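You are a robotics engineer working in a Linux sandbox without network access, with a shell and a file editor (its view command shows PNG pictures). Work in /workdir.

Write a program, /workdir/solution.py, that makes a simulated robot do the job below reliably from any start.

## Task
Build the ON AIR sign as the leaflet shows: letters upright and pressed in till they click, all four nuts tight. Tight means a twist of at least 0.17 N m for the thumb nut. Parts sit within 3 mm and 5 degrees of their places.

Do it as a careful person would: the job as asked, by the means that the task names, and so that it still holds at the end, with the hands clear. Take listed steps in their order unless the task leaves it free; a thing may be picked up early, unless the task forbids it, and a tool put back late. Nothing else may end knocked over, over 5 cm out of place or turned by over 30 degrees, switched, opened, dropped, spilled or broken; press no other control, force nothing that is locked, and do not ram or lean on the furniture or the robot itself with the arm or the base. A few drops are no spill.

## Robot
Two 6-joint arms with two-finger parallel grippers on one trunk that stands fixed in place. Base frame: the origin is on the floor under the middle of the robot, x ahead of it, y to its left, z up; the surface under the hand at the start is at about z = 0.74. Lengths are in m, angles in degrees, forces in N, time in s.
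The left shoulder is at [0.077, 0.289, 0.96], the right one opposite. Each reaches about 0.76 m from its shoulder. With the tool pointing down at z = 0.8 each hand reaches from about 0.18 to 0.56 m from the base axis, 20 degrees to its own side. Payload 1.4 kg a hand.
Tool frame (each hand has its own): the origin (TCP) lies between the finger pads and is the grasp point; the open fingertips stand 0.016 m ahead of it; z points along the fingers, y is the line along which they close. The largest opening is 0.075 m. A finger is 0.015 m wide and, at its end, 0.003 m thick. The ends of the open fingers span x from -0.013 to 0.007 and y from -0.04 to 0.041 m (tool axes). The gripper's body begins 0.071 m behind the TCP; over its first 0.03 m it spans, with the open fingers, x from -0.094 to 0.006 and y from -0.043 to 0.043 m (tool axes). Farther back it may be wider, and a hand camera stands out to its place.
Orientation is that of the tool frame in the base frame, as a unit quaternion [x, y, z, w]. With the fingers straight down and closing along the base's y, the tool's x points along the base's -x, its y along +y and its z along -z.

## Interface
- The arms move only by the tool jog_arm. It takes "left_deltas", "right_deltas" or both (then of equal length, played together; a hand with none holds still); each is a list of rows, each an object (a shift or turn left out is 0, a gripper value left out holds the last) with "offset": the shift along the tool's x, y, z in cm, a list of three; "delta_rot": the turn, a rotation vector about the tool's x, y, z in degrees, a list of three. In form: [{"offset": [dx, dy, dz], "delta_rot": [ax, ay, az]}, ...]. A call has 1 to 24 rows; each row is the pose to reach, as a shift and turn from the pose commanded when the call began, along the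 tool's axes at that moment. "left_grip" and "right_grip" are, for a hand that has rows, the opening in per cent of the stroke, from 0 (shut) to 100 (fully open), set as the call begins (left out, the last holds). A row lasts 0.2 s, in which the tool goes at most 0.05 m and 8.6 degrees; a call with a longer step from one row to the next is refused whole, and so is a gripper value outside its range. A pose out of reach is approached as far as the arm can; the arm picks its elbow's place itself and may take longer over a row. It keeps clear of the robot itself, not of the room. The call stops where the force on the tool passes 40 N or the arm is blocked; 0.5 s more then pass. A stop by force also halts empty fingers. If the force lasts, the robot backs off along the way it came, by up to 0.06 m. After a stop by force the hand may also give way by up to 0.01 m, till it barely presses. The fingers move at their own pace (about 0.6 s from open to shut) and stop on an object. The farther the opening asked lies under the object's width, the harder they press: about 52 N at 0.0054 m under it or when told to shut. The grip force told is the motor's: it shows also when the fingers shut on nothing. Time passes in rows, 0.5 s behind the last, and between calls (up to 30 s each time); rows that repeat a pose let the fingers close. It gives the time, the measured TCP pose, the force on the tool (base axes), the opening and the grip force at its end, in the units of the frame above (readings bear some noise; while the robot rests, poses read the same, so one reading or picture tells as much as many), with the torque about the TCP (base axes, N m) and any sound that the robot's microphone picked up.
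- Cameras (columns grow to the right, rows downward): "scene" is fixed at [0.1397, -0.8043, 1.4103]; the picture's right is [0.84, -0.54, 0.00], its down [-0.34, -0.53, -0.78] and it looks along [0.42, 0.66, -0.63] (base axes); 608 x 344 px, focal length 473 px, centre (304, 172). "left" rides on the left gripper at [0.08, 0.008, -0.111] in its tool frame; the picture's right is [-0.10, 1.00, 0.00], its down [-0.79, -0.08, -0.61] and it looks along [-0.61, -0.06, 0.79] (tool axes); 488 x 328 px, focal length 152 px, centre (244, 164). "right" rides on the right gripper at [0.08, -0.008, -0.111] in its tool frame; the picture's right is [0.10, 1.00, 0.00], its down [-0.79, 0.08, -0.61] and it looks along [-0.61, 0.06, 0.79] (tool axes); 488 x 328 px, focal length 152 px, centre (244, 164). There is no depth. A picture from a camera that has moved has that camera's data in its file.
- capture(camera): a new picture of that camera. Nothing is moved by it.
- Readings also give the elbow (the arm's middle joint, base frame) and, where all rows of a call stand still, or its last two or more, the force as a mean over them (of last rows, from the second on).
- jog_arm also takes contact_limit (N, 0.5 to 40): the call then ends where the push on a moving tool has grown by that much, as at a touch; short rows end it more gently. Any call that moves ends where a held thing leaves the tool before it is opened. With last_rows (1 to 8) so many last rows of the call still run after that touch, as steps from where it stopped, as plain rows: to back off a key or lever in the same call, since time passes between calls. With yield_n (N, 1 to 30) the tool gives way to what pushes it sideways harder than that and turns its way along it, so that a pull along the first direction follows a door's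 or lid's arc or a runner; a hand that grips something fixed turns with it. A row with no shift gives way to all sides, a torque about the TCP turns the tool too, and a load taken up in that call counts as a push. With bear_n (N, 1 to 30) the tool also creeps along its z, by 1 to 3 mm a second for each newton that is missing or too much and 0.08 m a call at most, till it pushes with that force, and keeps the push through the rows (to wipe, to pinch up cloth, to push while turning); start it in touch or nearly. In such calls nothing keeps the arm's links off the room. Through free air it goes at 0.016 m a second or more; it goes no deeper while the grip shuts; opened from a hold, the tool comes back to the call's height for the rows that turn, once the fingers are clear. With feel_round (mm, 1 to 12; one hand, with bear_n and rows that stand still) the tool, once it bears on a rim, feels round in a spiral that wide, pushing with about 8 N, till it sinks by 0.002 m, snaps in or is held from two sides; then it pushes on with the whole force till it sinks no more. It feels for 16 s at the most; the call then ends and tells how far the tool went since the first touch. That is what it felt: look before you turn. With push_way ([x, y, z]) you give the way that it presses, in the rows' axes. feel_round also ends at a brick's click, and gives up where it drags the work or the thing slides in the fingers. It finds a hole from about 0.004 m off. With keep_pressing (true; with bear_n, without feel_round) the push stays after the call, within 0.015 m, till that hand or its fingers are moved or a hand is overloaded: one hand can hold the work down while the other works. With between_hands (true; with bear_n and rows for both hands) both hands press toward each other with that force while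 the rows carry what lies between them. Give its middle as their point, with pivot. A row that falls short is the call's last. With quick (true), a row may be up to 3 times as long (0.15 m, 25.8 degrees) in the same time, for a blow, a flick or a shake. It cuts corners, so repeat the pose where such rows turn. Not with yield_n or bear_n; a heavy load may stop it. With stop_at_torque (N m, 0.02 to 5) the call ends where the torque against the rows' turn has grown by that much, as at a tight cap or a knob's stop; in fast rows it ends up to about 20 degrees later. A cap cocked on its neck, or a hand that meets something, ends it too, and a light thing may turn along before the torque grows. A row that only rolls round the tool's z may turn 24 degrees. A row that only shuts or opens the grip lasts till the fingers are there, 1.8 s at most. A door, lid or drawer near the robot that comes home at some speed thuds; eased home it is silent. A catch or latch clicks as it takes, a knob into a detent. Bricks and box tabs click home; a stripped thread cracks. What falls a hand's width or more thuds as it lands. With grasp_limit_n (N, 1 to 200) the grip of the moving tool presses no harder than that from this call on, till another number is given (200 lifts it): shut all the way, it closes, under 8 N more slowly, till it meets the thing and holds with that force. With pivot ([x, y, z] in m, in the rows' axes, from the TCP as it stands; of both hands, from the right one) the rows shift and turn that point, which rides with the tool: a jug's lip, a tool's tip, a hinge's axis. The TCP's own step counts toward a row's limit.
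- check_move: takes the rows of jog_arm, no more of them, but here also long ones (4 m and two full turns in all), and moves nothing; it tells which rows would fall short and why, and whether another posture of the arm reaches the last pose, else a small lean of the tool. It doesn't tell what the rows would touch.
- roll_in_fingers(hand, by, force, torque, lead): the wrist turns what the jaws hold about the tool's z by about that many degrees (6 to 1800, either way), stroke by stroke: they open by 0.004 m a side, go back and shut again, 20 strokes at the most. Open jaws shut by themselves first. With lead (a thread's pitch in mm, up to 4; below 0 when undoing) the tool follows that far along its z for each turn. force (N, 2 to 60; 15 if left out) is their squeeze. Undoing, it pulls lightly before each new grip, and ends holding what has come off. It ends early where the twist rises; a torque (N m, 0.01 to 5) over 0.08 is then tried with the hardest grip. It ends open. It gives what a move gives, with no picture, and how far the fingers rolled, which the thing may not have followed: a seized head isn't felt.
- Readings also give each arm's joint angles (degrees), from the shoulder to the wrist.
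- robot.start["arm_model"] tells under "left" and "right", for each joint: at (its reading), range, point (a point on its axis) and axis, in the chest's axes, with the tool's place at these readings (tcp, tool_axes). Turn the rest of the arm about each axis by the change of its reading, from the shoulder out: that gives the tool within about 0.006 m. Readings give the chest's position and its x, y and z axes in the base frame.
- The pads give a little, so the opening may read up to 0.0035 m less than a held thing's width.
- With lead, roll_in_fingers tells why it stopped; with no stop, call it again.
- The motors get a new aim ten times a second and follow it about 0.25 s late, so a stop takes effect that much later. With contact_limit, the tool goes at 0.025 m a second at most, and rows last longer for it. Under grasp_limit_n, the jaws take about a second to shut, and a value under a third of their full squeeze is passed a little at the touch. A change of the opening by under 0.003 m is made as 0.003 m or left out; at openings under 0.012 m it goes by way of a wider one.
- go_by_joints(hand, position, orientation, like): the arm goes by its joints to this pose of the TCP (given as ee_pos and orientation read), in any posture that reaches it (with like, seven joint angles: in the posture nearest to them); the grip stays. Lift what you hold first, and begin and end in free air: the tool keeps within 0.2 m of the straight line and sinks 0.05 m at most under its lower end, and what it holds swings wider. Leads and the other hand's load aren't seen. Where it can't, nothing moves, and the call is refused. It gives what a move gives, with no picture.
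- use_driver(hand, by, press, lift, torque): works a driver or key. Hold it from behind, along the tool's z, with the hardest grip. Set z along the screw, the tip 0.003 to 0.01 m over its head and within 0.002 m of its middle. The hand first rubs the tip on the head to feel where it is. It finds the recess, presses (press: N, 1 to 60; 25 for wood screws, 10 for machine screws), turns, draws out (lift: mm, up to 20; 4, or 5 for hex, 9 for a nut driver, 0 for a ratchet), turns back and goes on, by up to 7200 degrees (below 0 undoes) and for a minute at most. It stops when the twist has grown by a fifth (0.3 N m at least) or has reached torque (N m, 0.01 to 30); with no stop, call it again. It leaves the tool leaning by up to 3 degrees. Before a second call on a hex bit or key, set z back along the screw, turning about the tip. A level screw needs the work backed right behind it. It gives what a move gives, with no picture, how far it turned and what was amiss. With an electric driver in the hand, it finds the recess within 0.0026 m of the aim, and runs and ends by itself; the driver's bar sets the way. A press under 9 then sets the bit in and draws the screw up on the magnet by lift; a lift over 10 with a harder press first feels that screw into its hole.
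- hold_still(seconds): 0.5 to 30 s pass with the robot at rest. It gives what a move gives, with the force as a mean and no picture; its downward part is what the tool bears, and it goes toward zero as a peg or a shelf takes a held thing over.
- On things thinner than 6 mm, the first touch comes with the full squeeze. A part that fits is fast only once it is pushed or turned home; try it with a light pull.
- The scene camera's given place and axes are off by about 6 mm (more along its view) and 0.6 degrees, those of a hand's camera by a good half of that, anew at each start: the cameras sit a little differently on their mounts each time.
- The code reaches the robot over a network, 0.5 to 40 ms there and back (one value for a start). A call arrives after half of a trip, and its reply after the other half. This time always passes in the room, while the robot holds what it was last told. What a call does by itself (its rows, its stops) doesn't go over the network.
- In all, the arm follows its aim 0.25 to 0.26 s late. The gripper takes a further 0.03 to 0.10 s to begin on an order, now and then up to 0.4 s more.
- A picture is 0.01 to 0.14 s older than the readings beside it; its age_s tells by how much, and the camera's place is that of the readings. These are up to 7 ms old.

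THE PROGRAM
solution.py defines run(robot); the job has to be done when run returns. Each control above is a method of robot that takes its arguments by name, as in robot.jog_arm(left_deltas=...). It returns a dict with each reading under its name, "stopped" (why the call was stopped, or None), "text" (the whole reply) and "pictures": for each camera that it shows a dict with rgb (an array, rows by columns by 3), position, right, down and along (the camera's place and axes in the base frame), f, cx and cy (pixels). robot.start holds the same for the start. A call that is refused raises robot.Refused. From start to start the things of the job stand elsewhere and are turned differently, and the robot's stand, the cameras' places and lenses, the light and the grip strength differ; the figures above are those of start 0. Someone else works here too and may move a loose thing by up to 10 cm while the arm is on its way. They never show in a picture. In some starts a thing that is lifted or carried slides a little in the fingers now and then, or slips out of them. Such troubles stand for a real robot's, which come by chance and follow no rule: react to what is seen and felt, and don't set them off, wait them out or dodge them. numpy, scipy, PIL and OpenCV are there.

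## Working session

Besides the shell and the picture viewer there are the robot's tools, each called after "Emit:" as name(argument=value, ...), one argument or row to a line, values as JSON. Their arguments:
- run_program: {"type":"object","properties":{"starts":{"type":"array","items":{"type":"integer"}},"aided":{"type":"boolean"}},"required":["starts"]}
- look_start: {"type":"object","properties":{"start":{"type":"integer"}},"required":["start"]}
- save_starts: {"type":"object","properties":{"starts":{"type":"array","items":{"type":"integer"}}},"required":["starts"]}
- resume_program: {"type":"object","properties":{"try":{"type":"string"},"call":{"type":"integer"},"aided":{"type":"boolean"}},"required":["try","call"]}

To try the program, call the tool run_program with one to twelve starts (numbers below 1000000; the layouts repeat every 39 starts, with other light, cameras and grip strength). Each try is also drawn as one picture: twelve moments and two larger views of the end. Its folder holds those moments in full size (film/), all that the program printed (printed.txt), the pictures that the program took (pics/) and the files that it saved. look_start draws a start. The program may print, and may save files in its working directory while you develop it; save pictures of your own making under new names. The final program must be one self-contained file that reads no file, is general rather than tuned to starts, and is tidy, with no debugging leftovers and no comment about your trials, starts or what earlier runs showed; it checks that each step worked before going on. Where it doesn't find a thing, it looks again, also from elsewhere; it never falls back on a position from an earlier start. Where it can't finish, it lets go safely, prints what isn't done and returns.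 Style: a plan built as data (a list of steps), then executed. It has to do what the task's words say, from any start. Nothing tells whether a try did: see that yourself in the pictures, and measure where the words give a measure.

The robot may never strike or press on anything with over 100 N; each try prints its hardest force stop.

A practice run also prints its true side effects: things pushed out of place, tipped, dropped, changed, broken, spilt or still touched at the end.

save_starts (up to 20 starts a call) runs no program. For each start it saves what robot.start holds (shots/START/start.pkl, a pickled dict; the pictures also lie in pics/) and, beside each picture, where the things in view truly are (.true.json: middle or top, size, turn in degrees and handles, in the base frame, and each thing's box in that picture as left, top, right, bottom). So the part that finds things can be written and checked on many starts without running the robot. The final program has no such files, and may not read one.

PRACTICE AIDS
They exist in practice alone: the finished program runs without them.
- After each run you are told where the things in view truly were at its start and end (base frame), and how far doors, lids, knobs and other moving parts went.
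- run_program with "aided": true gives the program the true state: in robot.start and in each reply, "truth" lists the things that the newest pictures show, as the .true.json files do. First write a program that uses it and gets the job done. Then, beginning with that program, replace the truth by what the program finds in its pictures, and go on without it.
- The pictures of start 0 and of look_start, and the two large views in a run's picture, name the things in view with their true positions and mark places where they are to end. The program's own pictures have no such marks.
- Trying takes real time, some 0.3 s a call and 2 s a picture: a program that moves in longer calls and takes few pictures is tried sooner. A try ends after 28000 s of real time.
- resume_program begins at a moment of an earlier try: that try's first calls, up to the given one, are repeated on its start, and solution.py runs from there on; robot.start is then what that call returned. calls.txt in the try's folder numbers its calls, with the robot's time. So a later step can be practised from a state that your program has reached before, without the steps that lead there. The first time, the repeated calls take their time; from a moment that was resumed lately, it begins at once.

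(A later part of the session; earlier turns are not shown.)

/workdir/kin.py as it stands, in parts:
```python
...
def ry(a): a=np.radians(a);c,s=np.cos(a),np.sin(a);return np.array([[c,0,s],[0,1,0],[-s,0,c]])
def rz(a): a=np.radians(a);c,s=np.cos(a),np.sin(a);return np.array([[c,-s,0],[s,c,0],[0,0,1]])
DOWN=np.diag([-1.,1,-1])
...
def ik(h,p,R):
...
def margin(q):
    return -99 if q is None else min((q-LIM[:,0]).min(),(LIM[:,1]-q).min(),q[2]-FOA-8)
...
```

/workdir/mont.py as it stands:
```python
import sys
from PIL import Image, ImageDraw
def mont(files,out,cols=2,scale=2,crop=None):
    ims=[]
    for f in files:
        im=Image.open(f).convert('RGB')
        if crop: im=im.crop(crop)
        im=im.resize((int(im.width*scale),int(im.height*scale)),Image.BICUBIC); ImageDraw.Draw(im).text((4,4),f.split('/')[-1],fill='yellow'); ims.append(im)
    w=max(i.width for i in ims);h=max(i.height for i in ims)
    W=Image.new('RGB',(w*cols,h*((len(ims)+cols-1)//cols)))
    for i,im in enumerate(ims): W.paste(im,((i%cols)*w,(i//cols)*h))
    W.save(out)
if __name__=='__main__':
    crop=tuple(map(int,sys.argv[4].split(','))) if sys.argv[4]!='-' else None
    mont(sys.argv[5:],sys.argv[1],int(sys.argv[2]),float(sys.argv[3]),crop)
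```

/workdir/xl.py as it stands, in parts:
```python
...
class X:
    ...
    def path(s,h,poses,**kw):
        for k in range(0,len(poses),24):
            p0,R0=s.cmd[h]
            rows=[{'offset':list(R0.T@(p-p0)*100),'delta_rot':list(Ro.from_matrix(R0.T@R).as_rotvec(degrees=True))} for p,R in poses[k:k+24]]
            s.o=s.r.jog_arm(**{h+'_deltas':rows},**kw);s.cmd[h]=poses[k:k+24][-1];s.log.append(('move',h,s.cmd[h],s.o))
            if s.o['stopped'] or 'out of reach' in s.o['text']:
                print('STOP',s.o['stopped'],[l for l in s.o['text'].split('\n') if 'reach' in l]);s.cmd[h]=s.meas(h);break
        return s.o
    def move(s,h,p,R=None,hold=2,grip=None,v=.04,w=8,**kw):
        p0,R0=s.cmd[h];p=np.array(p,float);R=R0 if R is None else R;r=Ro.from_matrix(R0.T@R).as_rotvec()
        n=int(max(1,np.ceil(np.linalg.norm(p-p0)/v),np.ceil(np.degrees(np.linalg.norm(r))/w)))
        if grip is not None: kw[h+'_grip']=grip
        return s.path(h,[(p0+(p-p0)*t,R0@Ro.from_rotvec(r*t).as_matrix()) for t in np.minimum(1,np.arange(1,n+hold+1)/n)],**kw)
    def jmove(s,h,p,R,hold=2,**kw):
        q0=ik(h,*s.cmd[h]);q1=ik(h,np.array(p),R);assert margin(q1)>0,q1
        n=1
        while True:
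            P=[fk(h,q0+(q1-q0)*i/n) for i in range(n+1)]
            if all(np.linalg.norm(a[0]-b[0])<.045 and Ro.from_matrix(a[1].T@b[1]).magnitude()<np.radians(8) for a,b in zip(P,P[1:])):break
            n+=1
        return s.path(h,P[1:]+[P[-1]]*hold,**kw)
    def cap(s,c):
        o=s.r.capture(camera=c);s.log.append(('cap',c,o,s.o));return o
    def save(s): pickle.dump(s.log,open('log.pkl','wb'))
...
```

View /workdir/v/a.png

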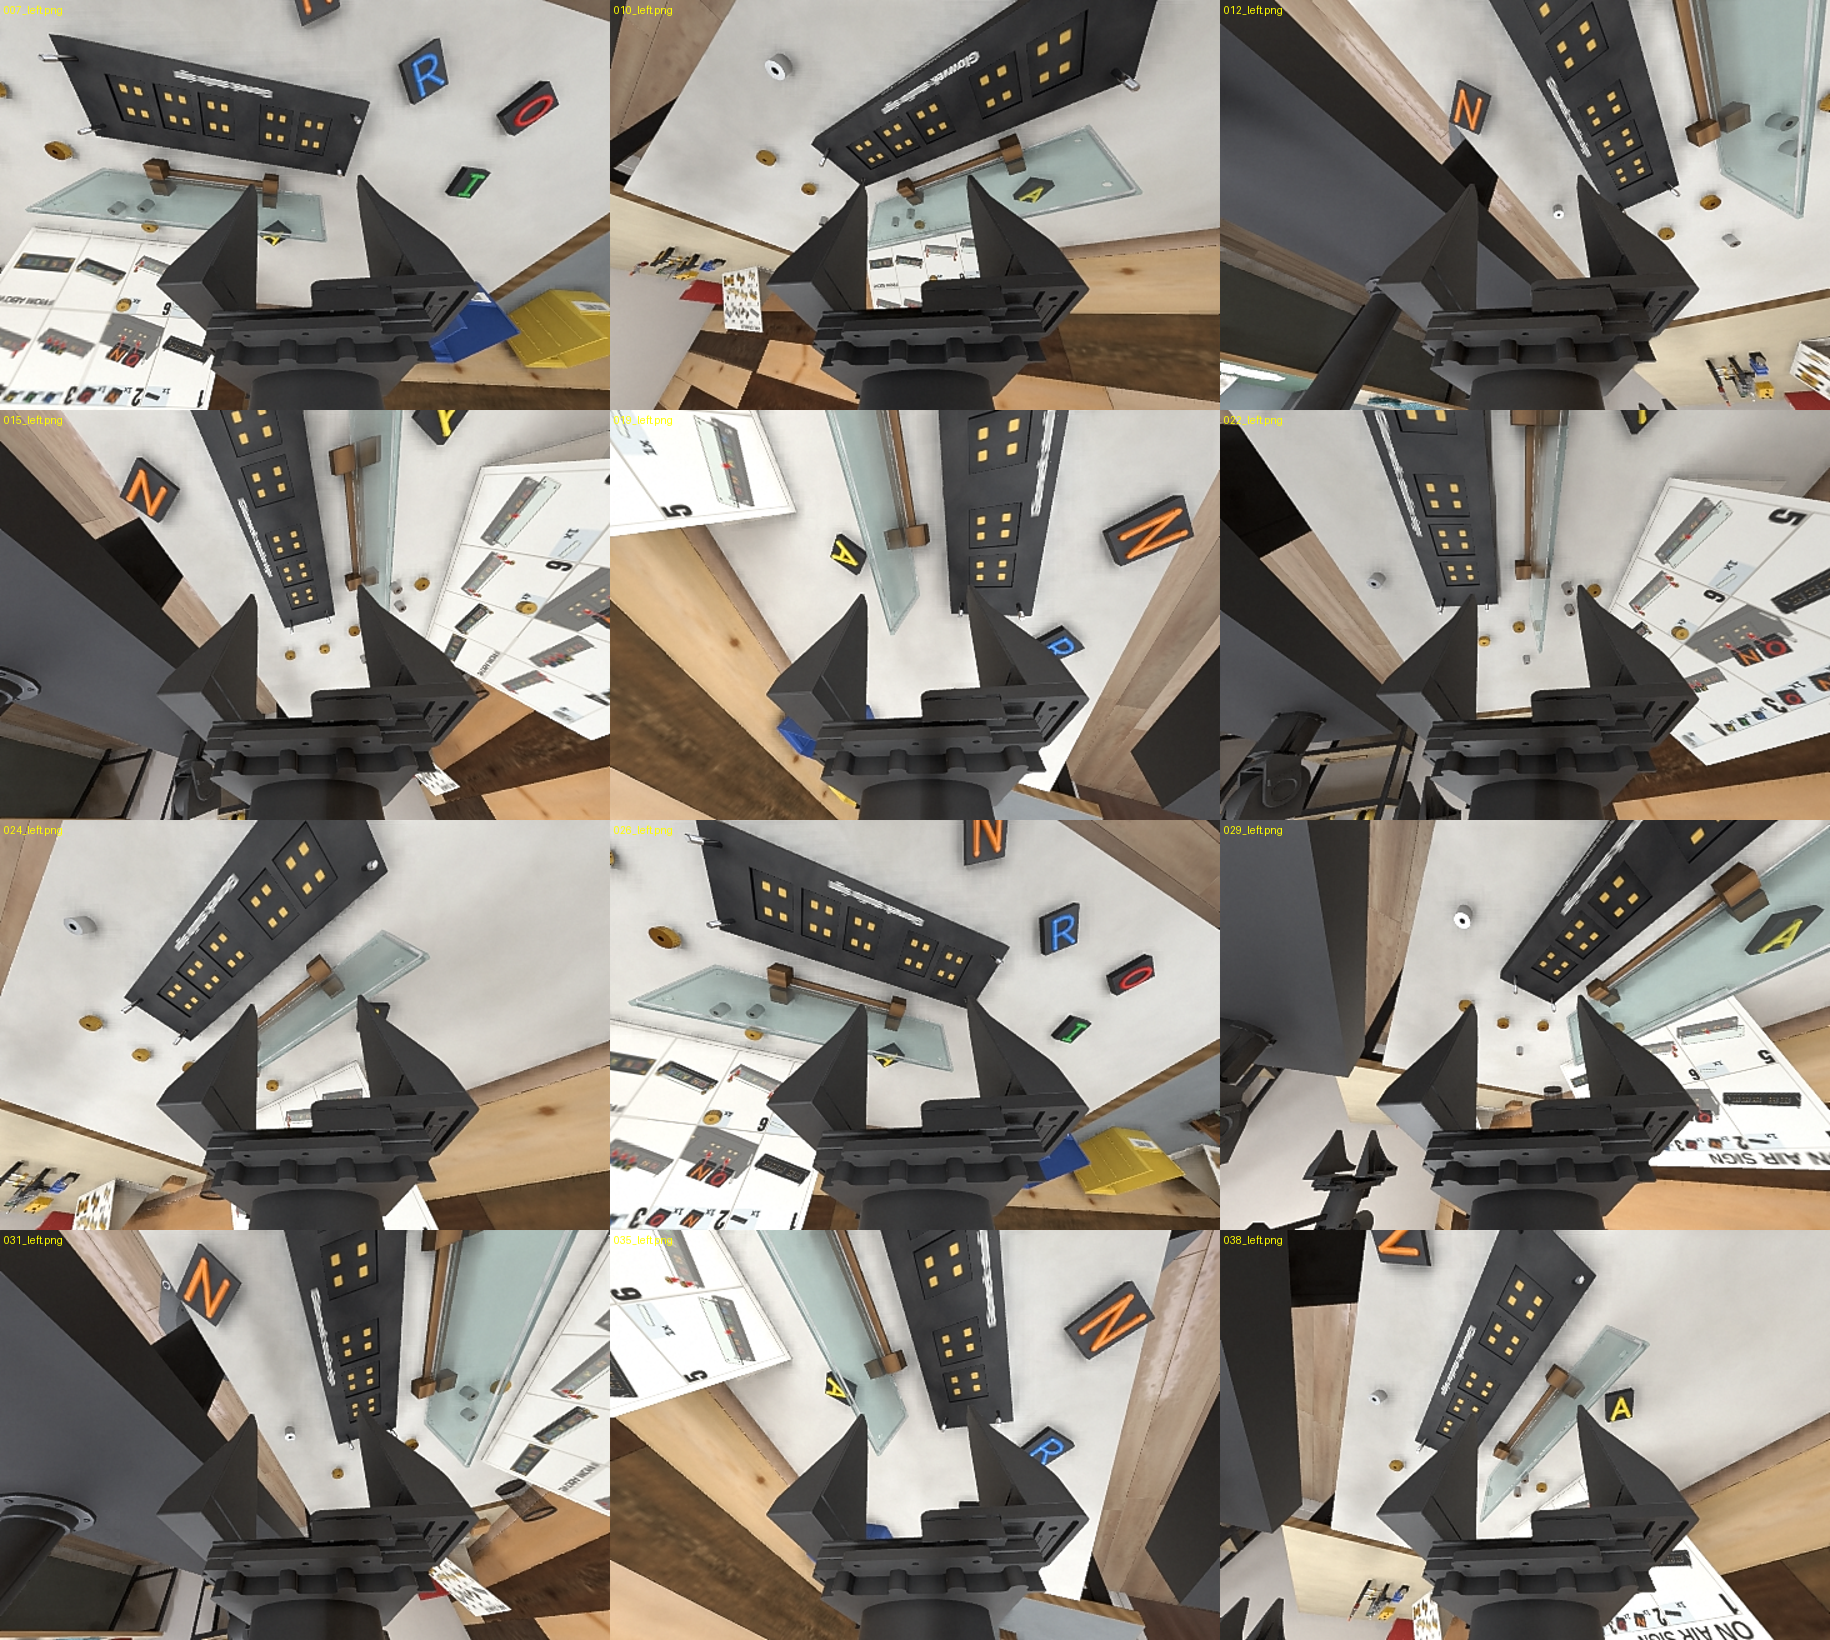

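```bash
cd /workdir; cat > g0.py <<'E'
from xl import *
import cv2
from PIL import Image
def camof(p): return np.array([p['right'],p['down'],p['along']]).T,np.array(p['position']),p['f'],p['cx'],p['cy']
def proj(cam,P):
    R,t,f,cx,cy=cam;Q=(P-t)@R;return Q[...,:2]/Q[...,2:]*f+[cx-.5,cy-.5]
def ortho(rgb,cam,O,u,v,nu,nv,res):
    a,b=np.meshgrid((np.arange(nu)-nu/2+.5)*res,(np.arange(nv)-nv/2+.5)*res)
    P=np.array(O)+a[...,None]*np.array(u)+b[...,None]*np.array(v);uv=proj(cam,P).astype(np.float32)
    return cv2.remap(rgb,uv[...,0],uv[...,1],cv2.INTER_CUBIC)
def caps(f): return [(e[1],e[2]['pictures'][e[1]],e[3]) for e in pickle.load(open(f,'rb')) if e[0]=='cap']
if __name__=='__main__':
    C=caps('runs/006_start4/log.pkl')
    ims=[ortho(C[i][1]['rgb'],camof(C[i][1]),[.37,.048,.755],[0,-1,0],[-1,0,0],880,360,.0005) for i in [0,1,8,2,24,25,26,27]]
    Image.fromarray(np.vstack([np.hstack(ims[i:i+2]) for i in range(0,8,2)])).save('v/a.png')
E
python3 g0.py
```

```text
(no output)
```

View /workdir/v/a.png

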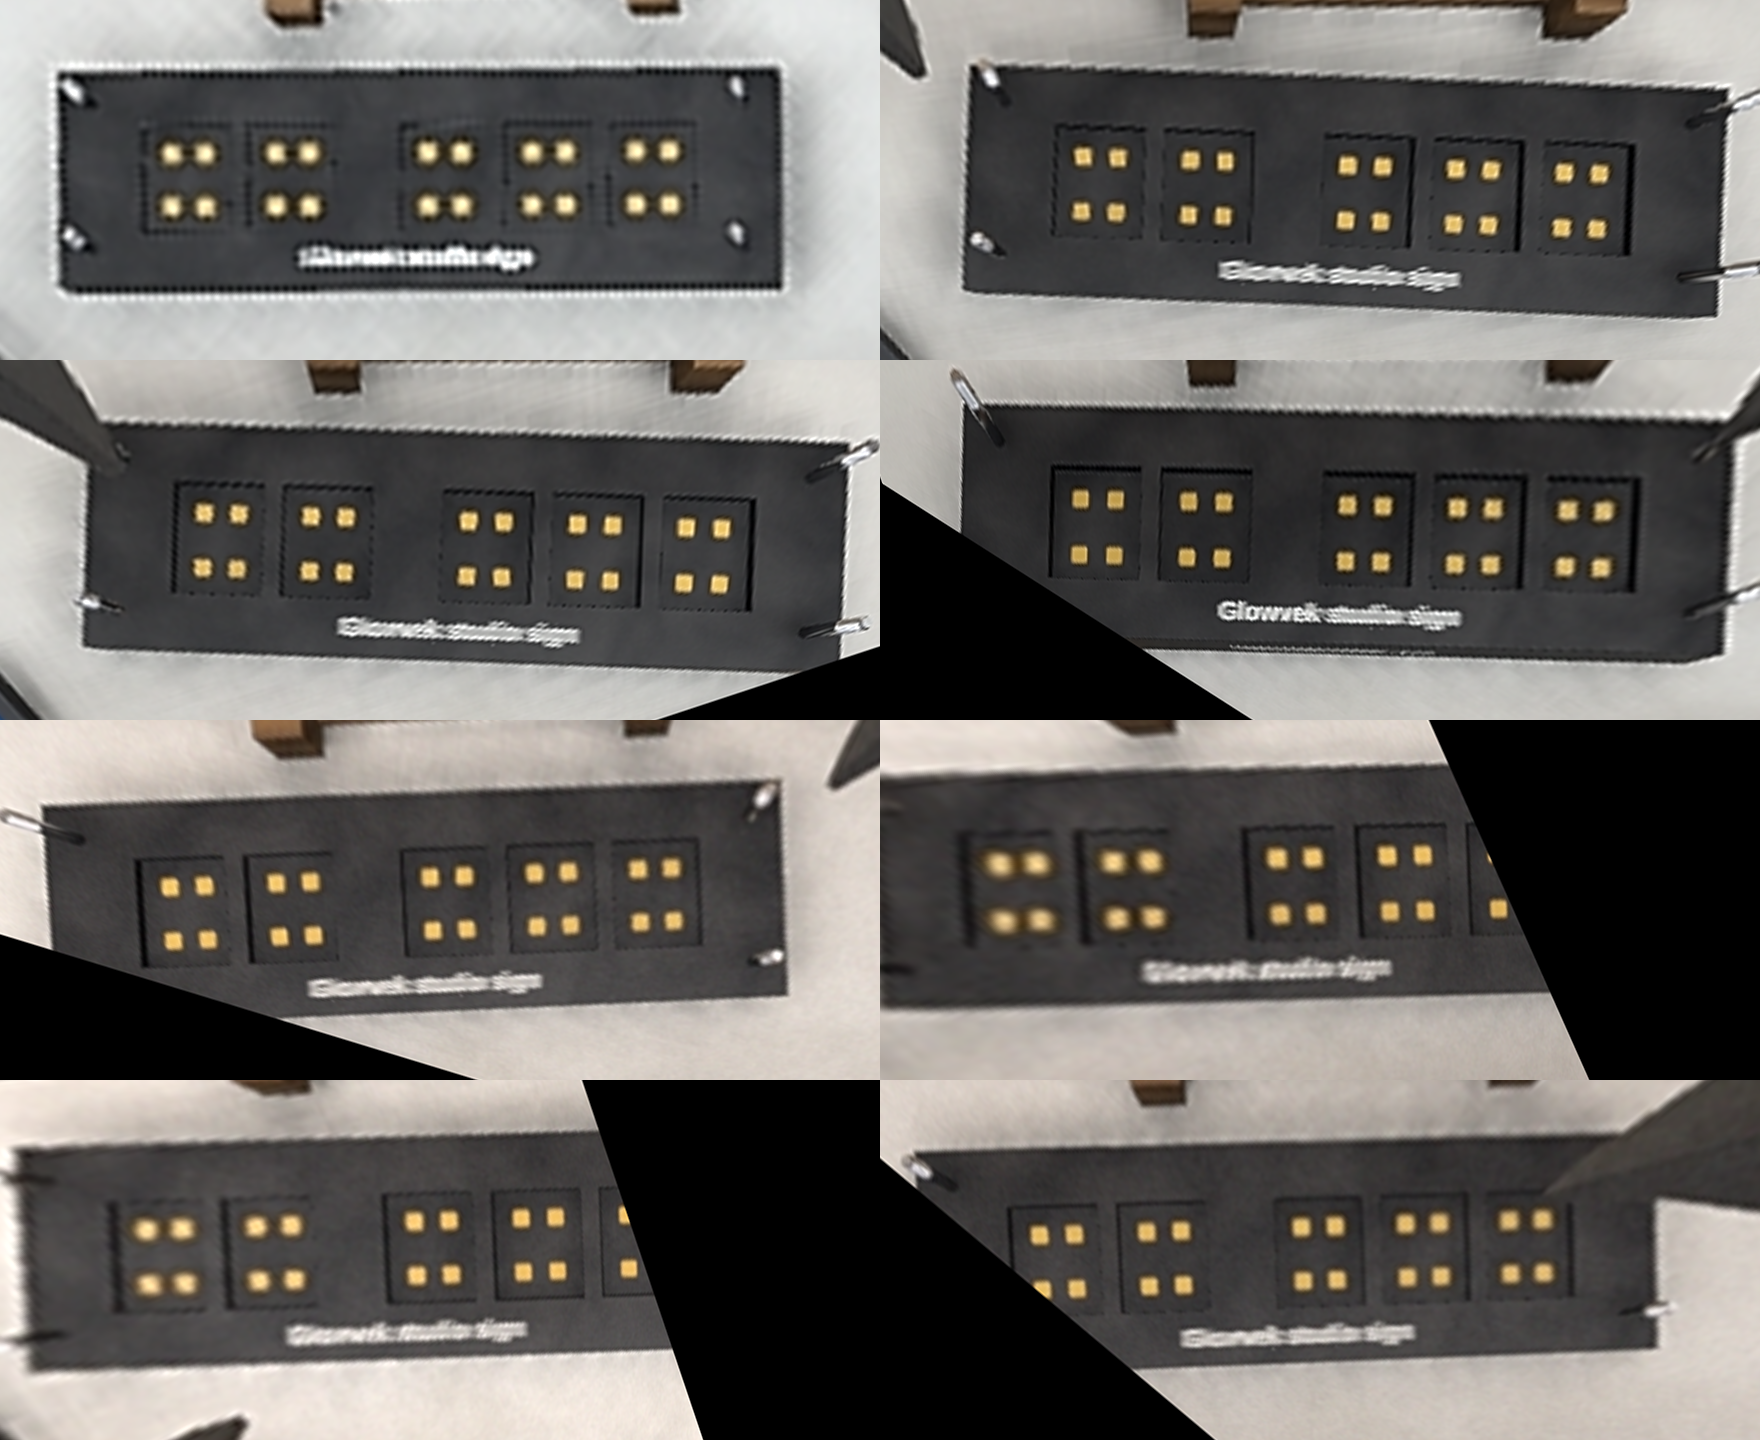

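```bash
cd /workdir; cat > g1.py <<'E'
from g0 import *
from scipy.optimize import least_squares
from scipy import ndimage as ni
def pads(g):
    U=[-g[0],-g[1],g[2],g[1],g[0]]
    return np.array([[u+a*g[3],b*g[4],0] for u in U for a in(-1,1) for b in(-1,1)])
G=np.array([.116,.064,.012,.0085,.0135])
def blobs(rgb):
    f=rgb.astype(np.float32);s=f[...,0]-f[...,2];L=f.mean(2)
    m=(s>45)&(f[...,1]>.62*f[...,0])&(f[...,0]>120)
    lab,n=ni.label(m);out=[]
    for i,sl in enumerate(ni.find_objects(lab)):
        if sl[0].start<3 or sl[1].start<3 or sl[0].stop>rgb.shape[0]-3 or sl[1].stop>rgb.shape[1]-3: continue
        sl=tuple(slice(a.start-3,a.stop+3) for a in sl);b=lab[sl]==i+1
        if b.sum()>400: continue
        d=ni.binary_dilation(b,iterations=1,structure=np.ones((3,3)));ring=ni.binary_dilation(d)&~d
        bg=np.median(f[sl][...,0][ring])
        if bg>110: continue
        w=np.clip(f[sl][...,0]-bg,0,None)*d;y,x=ni.center_of_mass(w);out.append((x+sl[1].start,y+sl[0].start))
    return np.array(out)
def back(cam,uv,z):
    R,t,f,cx,cy=cam;d=np.c_[(uv-[cx-.5,cy-.5])/f,np.ones(len(uv))]@R.T
    return t+d*((z-t[2])/d[:,2])[:,None]
def moved(cam,x): return (Ro.from_rotvec(x[:3]).as_matrix()@cam[0],cam[1]+x[3:],*cam[2:])
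def solve(pic,C,yaw):
    cam=camof(pic);uv=blobs(pic['rgb']);M=pads(G)@rz(yaw).T+C
    if len(uv)<8: return
    B=back(cam,uv,C[2])[:,:2];best=(0,)
    for i in range(len(B)):
      for j in range(20):
        if np.linalg.norm(B[i]-M[j,:2])>.03: continue
        for a in(-4,-2,0,2,4):
          for k in (.96,1,1.04):
            Q=(B-B[i])@rz(a)[:2,:2].T*k+M[j,:2];D=np.linalg.norm(Q[:,None]-M[None,:,:2],axis=2);sc=np.exp(-(D.min(1)/.004)**2).sum()
            if sc>best[0]: best=(sc,D)
    if best[0]<6: return
    D=best[1];ok=D.min(1)<.006;idx=D.argmin(1)
    for it in range(2):
        r=least_squares(lambda x:(proj(moved(cam,x),M[idx[ok]])-uv[ok]).ravel(),np.zeros(6),loss='soft_l1',f_scale=.3)
        D=np.linalg.norm(proj(moved(cam,r.x),M)[None]-uv[:,None],axis=2);idx=D.argmin(1);ok=D.min(1)<1.0
    return r.x,idx[ok],uv[ok]
if __name__=='__main__':
  D=[]
  for run,C in [('006_start4',[.37,.048,.753]),('006_start29',[.405,0,.753])]:
    for h,pic,o in caps(f'runs/{run}/log.pkl'):
        r=solve(pic,np.array(C),-90)
        if r and len(r[1])>=11: D.append(dict(run=run,h=h,pic=pic,o=o,x=r[0],idx=r[1],uv=r[2],C=np.array(C)))
  print(len(D))
  def res(p):
    g=np.r_[G[0],p[:4]];out=[]
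    for k,d in enumerate(D):
        cam=moved(camof(d['pic']),p[8+6*k:14+6*k]);uv=proj(cam,(pads(g)@rz(-90).T+d['C'])[d['idx']])
        if d['h']!='scene':
            n=(uv-[243.5,163.5])/152.3;uv=n*152.3*(1+p[4]+p[5]*(n*n).sum(1,keepdims=True))+[243.5,163.5]+p[6:8]
        out.append((uv-d['uv']).ravel())
    return np.concatenate(out)
  r=least_squares(res,np.r_[G[1:],0,0,0,0,np.concatenate([d['x'] for d in D])],loss='soft_l1',f_scale=.2,x_scale='jac')
  print(r.x[:4]*1000,r.x[4:8].tolist(),np.std(r.fun))
  for k,d in enumerate(D): d['x']=r.x[8+6*k:14+6*k]
  pickle.dump(D,open('D.pkl','wb'))
E
time python3 g1.py
```

```text
89
[64.   11.99  8.36 13.21] [-0.00037216295165698265, 9.206104521945703e-05, -0.0014241519269240584, -0.043339814969461626] 0.042072915617934095
real	0m44.098s
user	0m46.242s
sys	0m0.293s
```

```bash
cd /workdir; cat > g2.py <<'E'
from g1 import *
D=pickle.load(open('D.pkl','rb'))
def mount(h):
    d=[d for d in D if d['h']==h][0];R,t=camof(d['pic'])[:2];p=np.array(d['o'][h+'_ee_pos']);Rt=Ro.from_quat(d['o'][h+'_orientation']).as_matrix()
    return Rt.T@R,Rt.T@(t-p)
for h in SIDE:
  Ms=[]
  for d in D:
    if d['h']==h:
        R,t=camof(d['pic'])[:2];p=np.array(d['o'][h+'_ee_pos']);Rt=Ro.from_quat(d['o'][h+'_orientation']).as_matrix();Ms.append((d['run'],Rt.T@R,Rt.T@(t-p)))
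  for run in ['006_start4','006_start29']:
    print(h,run,np.mean([m[2] for m in Ms if m[0]==run],0)*1000,np.std([m[2] for m in Ms if m[0]==run],0)*1000,Ro.from_matrix([m[1] for m in Ms if m[0]==run]).mean().as_rotvec(degrees=True))
for d in D:
    if d['h']=='scene': print('scene',d['x'][3:]*1000,np.degrees(d['x'][:3]))
def grav(h,q):
    p,R,P=fk(h,q,True);s=SIDE[h]
    ax=rz(-s*q[0])@[0,1,0];m=[1.2,1.0,.4,.9];c=[(P[0]+P[1])/2,(P[1]+P[2])/2,(P[2]+P[3])/2,P[3]+R@[0,0,.06]]
    T=[sum(np.cross(c[i]-P[j],[0,0,-9.81*m[i]])@ax for i in range(j,4)) for j in range(3)]
    a5=np.cross(ax,(P[2]-P[3])/.074)
    return np.array([0,*T,s*np.cross(c[3]-P[3],[0,0,-9.81*m[3]])@a5,0])
for run in ['006_start4','006_start29']:
  L=pickle.load(open(f'runs/{run}/log.pkl','rb'))
  for h in SIDE:
    E=[d for d in D if d['run']==run and d['h']==h]
    Rm=Ro.from_matrix([Ro.from_quat(d['o'][h+'_orientation']).as_matrix().T@camof(d['pic'])[0] for d in E]).mean().as_matrix()
    tm=np.mean([Ro.from_quat(d['o'][h+'_orientation']).as_matrix().T@(camof(d['pic'])[1]-d['o'][h+'_ee_pos']) for d in E],0)
    for d in E:
        R,t=camof(d['pic'])[:2];Rt=Ro.from_matrix(R@Rm.T).as_matrix();d['q']=ik(h,t-Rt@tm,Rt);d['g']=grav(h,d['q'])
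        e=[e for e in L if e[0]=='move' and e[3]['time_s']==d['o']['time_s']][0];d['lag']=ik(h,*e[2])-d['q']
    def res(p,mode):
        out=[]
        for d in E:
            R,t=moved(camof(d['pic']),d['x'])[:2]
            q=d['q']+p[:6]
            if mode>=1: q=q+p[12:18]*d['g']
            if mode>=2: q=q+p[18:24]*np.clip(d['lag']/[.1,.5,.3,.3,.1,.2],-1,1)
            pp,Rt=fk(h,q);Rc=Rt@Ro.from_rotvec(p[6:9],degrees=True).as_matrix()@Rm;tc=pp+Rt@(tm+p[9:12]/1000)
            M=(pads(G)@rz(-90).T+d['C'])
            if mode>=3: Q=Ro.from_rotvec([p[27],p[28],0],degrees=True).as_matrix();Rc=Q@Rc;tc=Q@(tc-[.06,.3*SIDE[h],.92])+[.06,.3*SIDE[h],.92]
            tc=tc+p[24:27]/1000
            out.append(np.r_[Ro.from_matrix(Rc@R.T).as_rotvec(degrees=True)*4,(tc+Rc@R.T@(d['C']-t)-d['C'])*1000])
        return np.r_[np.ravel(out),p*.05]
    for mode in range(4):
        r=least_squares(res,np.zeros(29),args=(mode,));f=r.fun[:-29].reshape(-1,6)
        print(run,h,len(E),mode,'rot',f[:,:3].std(0)/4,'pos',f[:,3:].std(0),'\n    dq',r.x[:6],'mnt',r.x[6:12],'flex',r.x[12:18],'bl',r.x[18:24],'base',r.x[24:])
E
python3 g2.py
```

```text
left 006_start4 [  80.55    7.78 -110.79] [0.18 0.19 0.19] [-28.48 -31.39  91.79]
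left 006_start29 [  80.53    7.83 -110.75] [0.21 0.24 0.14] [-28.44 -31.39  91.81]
right 006_start4 [  80.11   -7.85 -110.17] [0.29 0.51 0.22] [-30.57 -27.73  81.11]
right 006_start29 [  80.09   -7.69 -110.23] [0.26 0.44 0.21] [-30.59 -27.73  81.14]
scene [ 12.86 -12.03  -1.36] [ 0.18  0.59 -0.26]
006_start4 left 22 0 rot [0.25 0.17 0.19] pos [0.71 1.03 1.09] 
    dq [ 0.69 -0.26  0.93  0.66  0.32  2.51] mnt [ 0.01  0.11 -0.07 -5.83 -1.49  1.93] flex [ 0.  0. -0.  0.  0. -0.] bl [ 0. -0. -0.  0. -0. -0.] base [ 9.54  6.25 -7.78  0.    0.  ]
006_start4 left 22 1 rot [0.25 0.17 0.19] pos [0.66 0.85 1.09] 
    dq [ 0.67 -1.6   1.42  0.67  0.32  2.53] mnt [ 0.02  0.09 -0.03 -6.18 -1.54  5.62] flex [-0.    0.09  0.02  0.51 -1.27  0.  ] bl [ 0.  0.  0.  0. -0. -0.] base [11.03  5.05 -5.92  0.    0.  ]
006_start4 left 22 2 rot [0.23 0.17 0.12] pos [0.51 0.64 1.04] 
    dq [ 0.68 -1.6   0.76  0.42  0.39  2.55] mnt [ 0.02  0.14  0.01 -6.2  -1.55  5.54] flex [ 0.    0.1   0.2   0.4  -1.73 -0.  ] bl [-0.16 -0.09 -0.05  0.02 -0.13  0.01] base [10.71  5.12 -4.75  0.    0.  ]
006_start4 left 22 3 rot [0.06 0.1  0.07] pos [0.25 0.32 0.21] 
    dq [ 0.46  0.14  0.44  0.96 -0.45  2.25] mnt [ 0.07 -0.08 -0.18 -5.81 -1.32  6.4 ] flex [-0.    0.07  0.06  0.54  1.92  0.  ] bl [-0.11 -0.06 -0.02 -0.02 -0.03 -0.02] base [ 9.84  5.9  -5.75  0.07 -1.43]
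006_start4 right 22 0 rot [0.14 0.17 0.21] pos [0.72 0.94 1.08] 
    dq [-0.78  0.41 -0.51  2.59 -0.1   1.29] mnt [  0.03  -0.23   0.19  -1.16   0.58 -10.86] flex [-0. -0.  0.  0. -0. -0.] bl [-0. -0.  0.  0.  0. -0.] base [  5.21   3.   -13.61   0.     0.  ]
006_start4 right 22 1 rot [0.12 0.12 0.21] pos [0.79 0.87 1.05] 
    dq [-0.74 -0.98 -0.25  2.18 -0.13  1.42] mnt [ 0.11 -0.2   0.1  -1.44  0.7  -3.37] flex [-0.    0.07  0.14  0.69  3.34 -0.  ] bl [-0. -0.  0. -0.  0. -0.] base [ 6.29  3.42 -7.46  0.    0.  ]
006_start4 right 22 2 rot [0.11 0.12 0.18] pos [0.73 0.71 0.83] 
    dq [-0.86 -1.23  0.7   2.3  -0.16  1.4 ] mnt [ 0.12 -0.25 -0.01 -1.65  0.76 -3.6 ] flex [ 0.    0.1  -0.09  0.89  1.74  0.  ] bl [-0.1  -0.15 -0.07 -0.01 -0.02 -0.06] base [ 5.7   4.15 -8.64  0.    0.  ]
006_start4 right 22 3 rot [0.06 0.12 0.07] pos [0.5  0.37 0.17] 
    dq [-0.91 -0.36  0.88  2.03 -1.12  1.46] mnt [ 0.17 -0.34  0.13 -1.6   0.71 -1.86] flex [-0.    0.09 -0.08  0.79  1.17  0.  ] bl [-0.11 -0.03 -0.01 -0.02 -0.04 -0.04] base [ 7.09  2.56 -5.77 -0.25 -1.23]
006_start29 left 22 0 rot [0.23 0.18 0.22] pos [0.91 1.03 1.14] 
    dq [0.11 0.48 0.27 1.99 0.29 2.35] mnt [ 0.02 -0.25  0.12  0.77 -1.09 -7.64] flex [ 0. -0. -0.  0.  0. -0.] bl [-0. -0.  0. -0.  0. -0.] base [10.77  2.27 -7.11  0.    0.  ]
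006_start29 left 22 1 rot [0.21 0.16 0.22] pos [0.76 0.78 1.18] 
    dq [ 0.09 -1.74  0.9   2.21  0.35  2.35] mnt [ 0.08 -0.36  0.14  0.3  -1.13 -0.83] flex [-0.    0.13  0.01  0.98 -9.31  0.  ] bl [ 0.  0. -0. -0. -0.  0.] base [12.85  0.3  -5.06  0.    0.  ]
006_start29 left 22 2 rot [0.17 0.15 0.18] pos [0.68 0.52 0.92] 
    dq [ 0.27 -1.44 -0.4   2.08  0.35  2.47] mnt [-0.02 -0.28  0.13  0.42 -1.18 -1.06] flex [ 0.    0.14  0.23  0.71 -3.61  0.  ] bl [-0.13 -0.17 -0.05  0.   -0.09 -0.05] base [12.2   1.97 -3.61  0.    0.  ]
006_start29 left 22 3 rot [0.06 0.12 0.08] pos [0.52 0.42 0.23] 
    dq [-0.    0.27 -0.17  2.34 -0.56  2.27] mnt [-0.02 -0.43  0.05  0.78 -1.02 -0.42] flex [0.   0.08 0.07 0.92 0.6  0.  ] bl [-0.09 -0.05  0.    0.02 -0.04 -0.06] base [11.96  2.36 -3.97  0.2  -1.28]
006_start29 right 22 0 rot [0.31 0.31 0.17] pos [2.18 2.32 2.45] 
    dq [-0.18  0.57 -1.27 -1.73 -0.62  0.12] mnt [-0.1  -0.05 -0.15  3.49 -0.11 -8.97] flex [ 0.  0.  0.  0. -0.  0.] bl [ 0. -0.  0. -0. -0. -0.] base [-12.82  -1.36  -9.4    0.     0.  ]
006_start29 right 22 1 rot [0.28 0.29 0.16] pos [2.11 2.11 2.34] 
    dq [-0.07 -1.65 -4.79 -2.04 -0.64  0.24] mnt [ 0.04  0.03 -0.17  3.06  0.    1.03] flex [-0.    0.13  1.02  0.25  7.54 -0.  ] bl [ 0. -0. -0. -0. -0.  0.] base [-11.43  -1.33  -1.58   0.     0.  ]
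006_start29 right 22 2 rot [0.24 0.27 0.14] pos [2.07 1.71 2.18] 
    dq [-0.04 -1.07 -6.29 -2.49 -0.56  0.39] mnt [-0.01  0.08 -0.27  2.85  0.12  1.96] flex [0.   0.1  1.36 0.16 8.21 0.  ] bl [-0.11  0.   -0.1   0.17  0.   -0.02] base [-12.55  -2.62   1.67   0.     0.  ]
006_start29 right 22 3 rot [0.24 0.27 0.08] pos [2.04 1.73 2.1 ] 
    dq [-0.1  -0.87 -5.05 -2.58 -1.13  0.44] mnt [ 0.02  0.08 -0.21  2.85  0.11  1.98] flex [ 0.    0.09  1.12  0.26  8.11 -0.  ] bl [-0.11  0.01 -0.08  0.18 -0.   -0.05] base [-11.68  -3.33   1.72  -0.39  -0.51]
```

```bash
cd /workdir; cat > g3.py <<'E'
from g1 import *
D=pickle.load(open('D.pkl','rb'))
D=[d for d in D if d['h']!='scene' and len(d['idx'])>=14]
Rc=rz(-90)
def avg(O,u,v,nu,nv,res,sel=None,top=25):
    ims=[];ws=[]
    for d in D:
        cam=moved(camof(d['pic']),d['x']);Ow=d['C']+Rc@O;uw=Rc@u;vw=Rc@v
        uv=proj(cam,Ow)
        if not(15<uv[0]<470 and 10<uv[1]<(135 if 130<uv[0]<380 else 200)) or (Ow-cam[1])@cam[0][:,2]<0: continue
        if sel and not sel(Rc.T@(cam[1]-Ow)): continue
        J=np.array([proj(cam,Ow+uw*1e-3)-uv,proj(cam,Ow+vw*1e-3)-uv]);ws.append(np.linalg.svd(J)[1].min())
        ims.append(ortho(d['pic']['rgb'],cam,Ow,uw,vw,nu,nv,res))
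    o=np.argsort(ws)[::-1][:top]
    return np.mean([ims[i] for i in o],0) if len(o) else np.zeros((nv,nu,3))
def grid(im,res,step=.005):
    im=np.ascontiguousarray(np.clip(255*(im/255)**.6,0,255).astype(np.uint8));h,w=im.shape[:2]
    for k in range(-40,41):
        x=int(round(w/2+k*step/res));y=int(round(h/2+k*step/res));L=14 if k==0 else 6
        cv2.line(im,(x,0),(x,L),(255,0,0));cv2.line(im,(x,h-L),(x,h),(255,0,0));cv2.line(im,(0,y),(L,y),(255,0,0));cv2.line(im,(w-L,y),(w,y),(255,0,0))
    return im
if __name__=='__main__':
    rows=[]
    rows.append(np.hstack([grid(avg(np.array([-.064,0,z]),np.array([1,0,0]),np.array([0,-1,0]),350,350,.0002),.0002) for z in [0,.002,.004,.005,.006]]))
    rows.append(np.hstack([grid(avg(np.array([-.165,-.04,z]),np.array([1,0,0]),np.array([0,-1,0]),350,350,.0002),.0002) for z in [.003,.005,.007,.038,.042]]))
    rows.append(np.hstack([grid(avg(np.array([.165,.04,z]),np.array([1,0,0]),np.array([0,-1,0]),350,350,.0002),.0002) for z in [.003,.005,.007,.038,.042]]))
    Image.fromarray(np.vstack(rows)).save('v/a.png')
E
python3 g3.py
```

```text
(no output)
```

View /workdir/v/a.png

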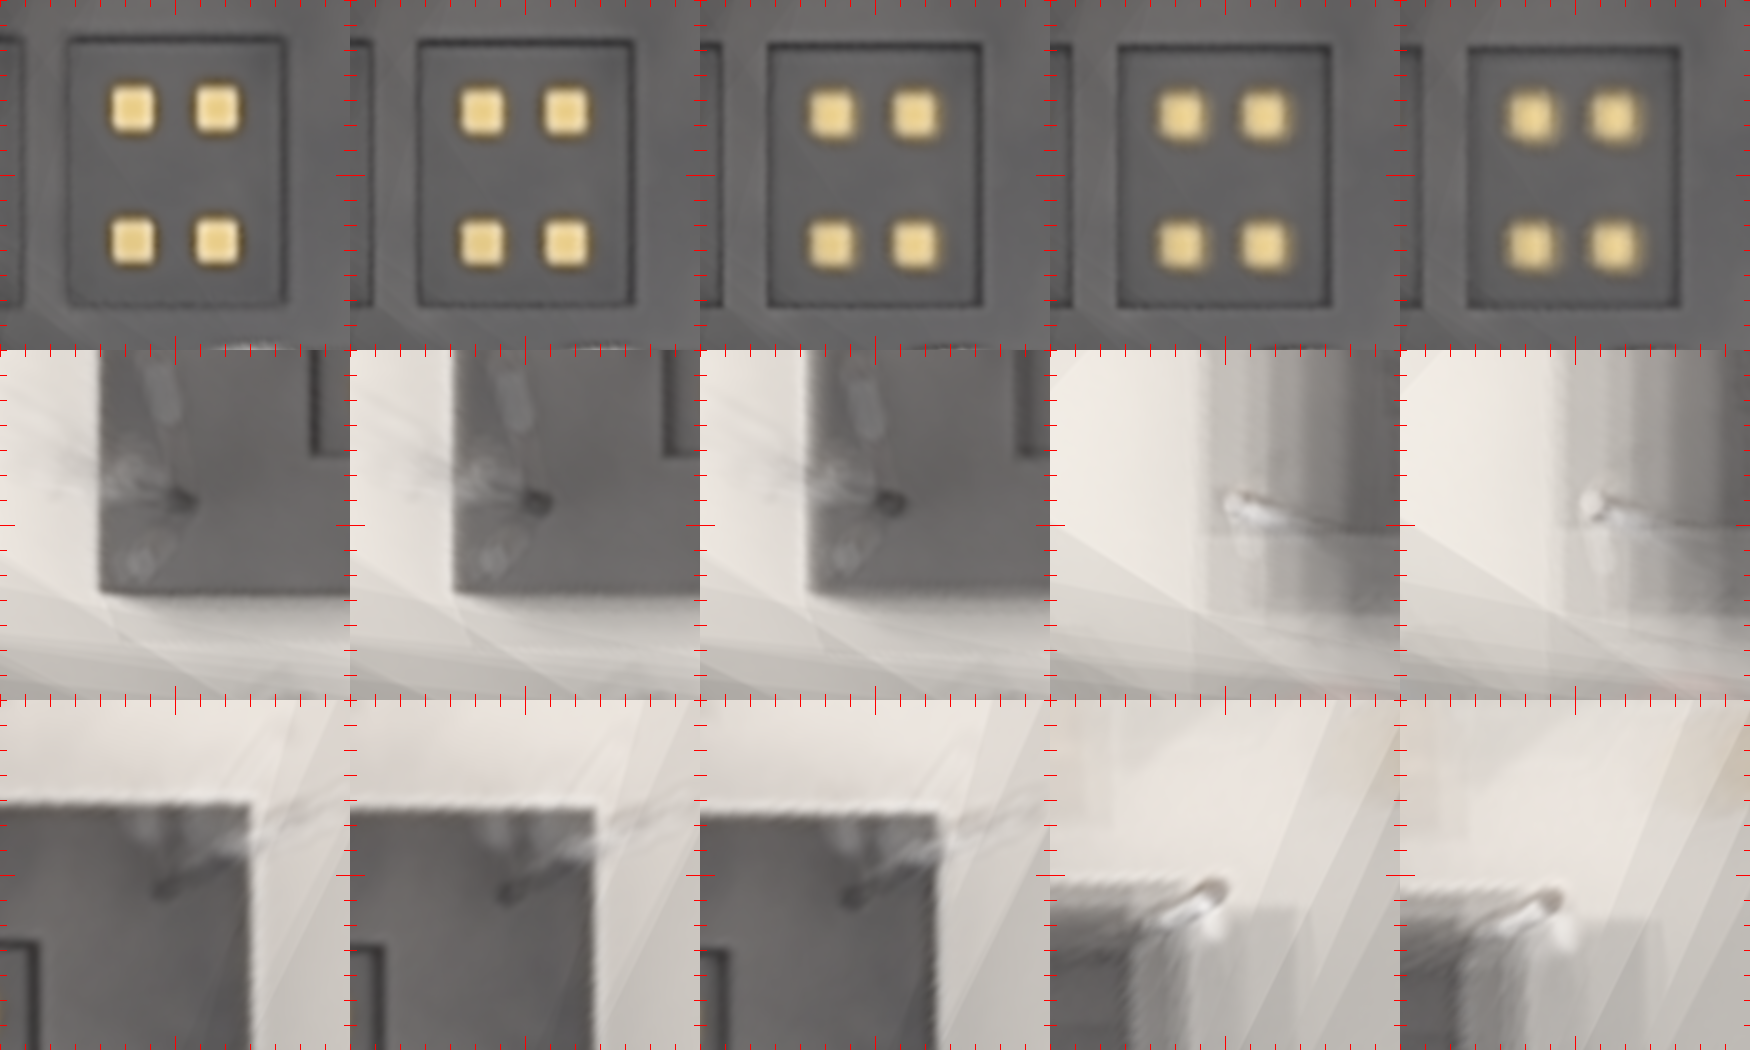

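```bash
cd /workdir; cat > solution.py <<'E'
import sys; sys.path.insert(0,'/workdir')
from xl import *
def run(robot):
    x=X(robot)
    def look(h,T,az,tilt,back,zc,grip=None):
        R=rz(az)@ry(-tilt)@DOWN
        cam=np.array([T[0],T[1],zc])-rz(az)@[back,0,0];p=cam-R@[.08,0,-.111]
        if margin(ik(h,p,R))<1 or margin(ik(h,p+[0,0,.08],R))<1: print('skip',h,T,ik(h,p,R));return
        x.jmove(h,p+[0,0,.08],R,hold=0);x.move(h,p,R);x.cap(h);x.move(h,p+[0,0,.08],hold=0)
    x.jmove('right',[.3,-.4,.95],DOWN);x.jmove('left',[.3,.4,.95],DOWN)
    look('right',[.489,-.334],-5,45,.055,.805)
    look('right',[.489,-.334],-5,55,.08,.795)
    look('right',[.489,-.334],-5,20,.025,.865)
    look('right',[.388,-.248],-15,45,.055,.805)
    look('right',[.388,-.248],-15,58,.08,.79)
    look('right',[.388,-.248],-15,20,.025,.865)
    look('right',[.334,-.114],35,35,.04,.86)
    look('right',[.487,-.139],15,35,.075,.90)
    x.jmove('right',[.3,-.4,.95],DOWN)
    look('left',[.401,.443],20,45,.07,.81)
    look('left',[.401,.443],20,58,.09,.79)
    look('left',[.334,.21],-35,35,.04,.86)
    x.jmove('left',[.3,.3,1.0],DOWN)
    x.jmove('left',[.55,.03,1.08],rz(-10)@ry(-50)@DOWN);x.cap('left')
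    x.jmove('left',[.66,.08,1.08],rz(-10)@ry(-65)@DOWN);x.cap('left')
    x.jmove('left',[.3,.4,.95],DOWN)
    x.save()
E
```

```text
(no output)
```

Emit:
run_program(
  starts=[4],
  aided=true,
)

```text
start 4: the program ran to its end; ended at 58 s after 53 calls; force stops 0; side effects: none; picture: runs/007_start4/film.png
truly, at the start (base frame, m): sign case middle [0.37, 0.048, 0.768], turned -90.0 degrees; spacer sleeve middle [0.57, -0.164, 0.75], turned -127.0 degrees; spacer sleeve middle [0.24, -0.082, 0.75], turned -135.0 degrees; spacer sleeve middle [0.554, -0.11, 0.75], turned 138.0 degrees; spacer sleeve middle [0.489, -0.334, 0.75], turned -36.0 degrees; clear cover middle [0.481, 0.023, 0.802], turned -88.0 degrees; red letter tile middle [0.284, 0.444, 0.749], turned 63.0 degrees; orange letter tile middle [0.226, 0.134, 0.749], turned -59.0 degrees; yellow letter tile middle [0.584, 0.132, 0.749], turned 50.0 degrees; green letter tile middle [0.401, 0.443, 0.749], turned -87.0 degrees; blue letter tile middle [0.274, 0.284, 0.749], turned 135.0 degrees; thumb nut middle [0.466, -0.208, 0.747], turned -131.0 degrees; thumb nut middle [0.609, -0.118, 0.747], turned -109.0 degrees; thumb nut middle [0.302, -0.238, 0.747], turned 102.0 degrees; thumb nut middle [0.388, -0.248, 0.747], turned 20.0 degrees; cover stand middle [0.481, 0.023, 0.752], turned -88.0 degrees
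truly, at the end (base frame, m): sign case middle [0.37, 0.048, 0.768], turned -90.0 degrees; spacer sleeve middle [0.57, -0.164, 0.75], turned -127.0 degrees; spacer sleeve middle [0.24, -0.082, 0.75], turned -135.0 degrees; spacer sleeve middle [0.554, -0.11, 0.75], turned 138.0 degrees; spacer sleeve middle [0.489, -0.334, 0.75], turned -36.0 degrees; clear cover middle [0.481, 0.023, 0.802], turned -88.0 degrees; red letter tile middle [0.284, 0.444, 0.749], turned 63.0 degrees; orange letter tile middle [0.226, 0.134, 0.749], turned -59.0 degrees; yellow letter tile middle [0.584, 0.132, 0.749], turned 50.0 degrees; green letter tile middle [0.401, 0.443, 0.749], turned -87.0 degrees; blue letter tile middle [0.274, 0.284, 0.749], turned 135.0 degrees; thumb nut middle [0.466, -0.208, 0.747], turned -131.0 degrees; thumb nut middle [0.609, -0.118, 0.747], turned -109.0 degrees; thumb nut middle [0.302, -0.238, 0.747], turned 102.0 degrees; thumb nut middle [0.388, -0.248, 0.747], turned 20.0 degrees
```

```bash
cd /workdir; cat runs/007_start4/printed.txt; F=$(ls runs/007_start4/pics/*.png | grep -v 000_); python3 mont.py v/a.png 3 3 144,0,344,130 $(echo "$F" | head -11);  python3 mont.py v/b.png 2 2 - $(echo "$F" | tail -2)
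```

```text
(no output)
```

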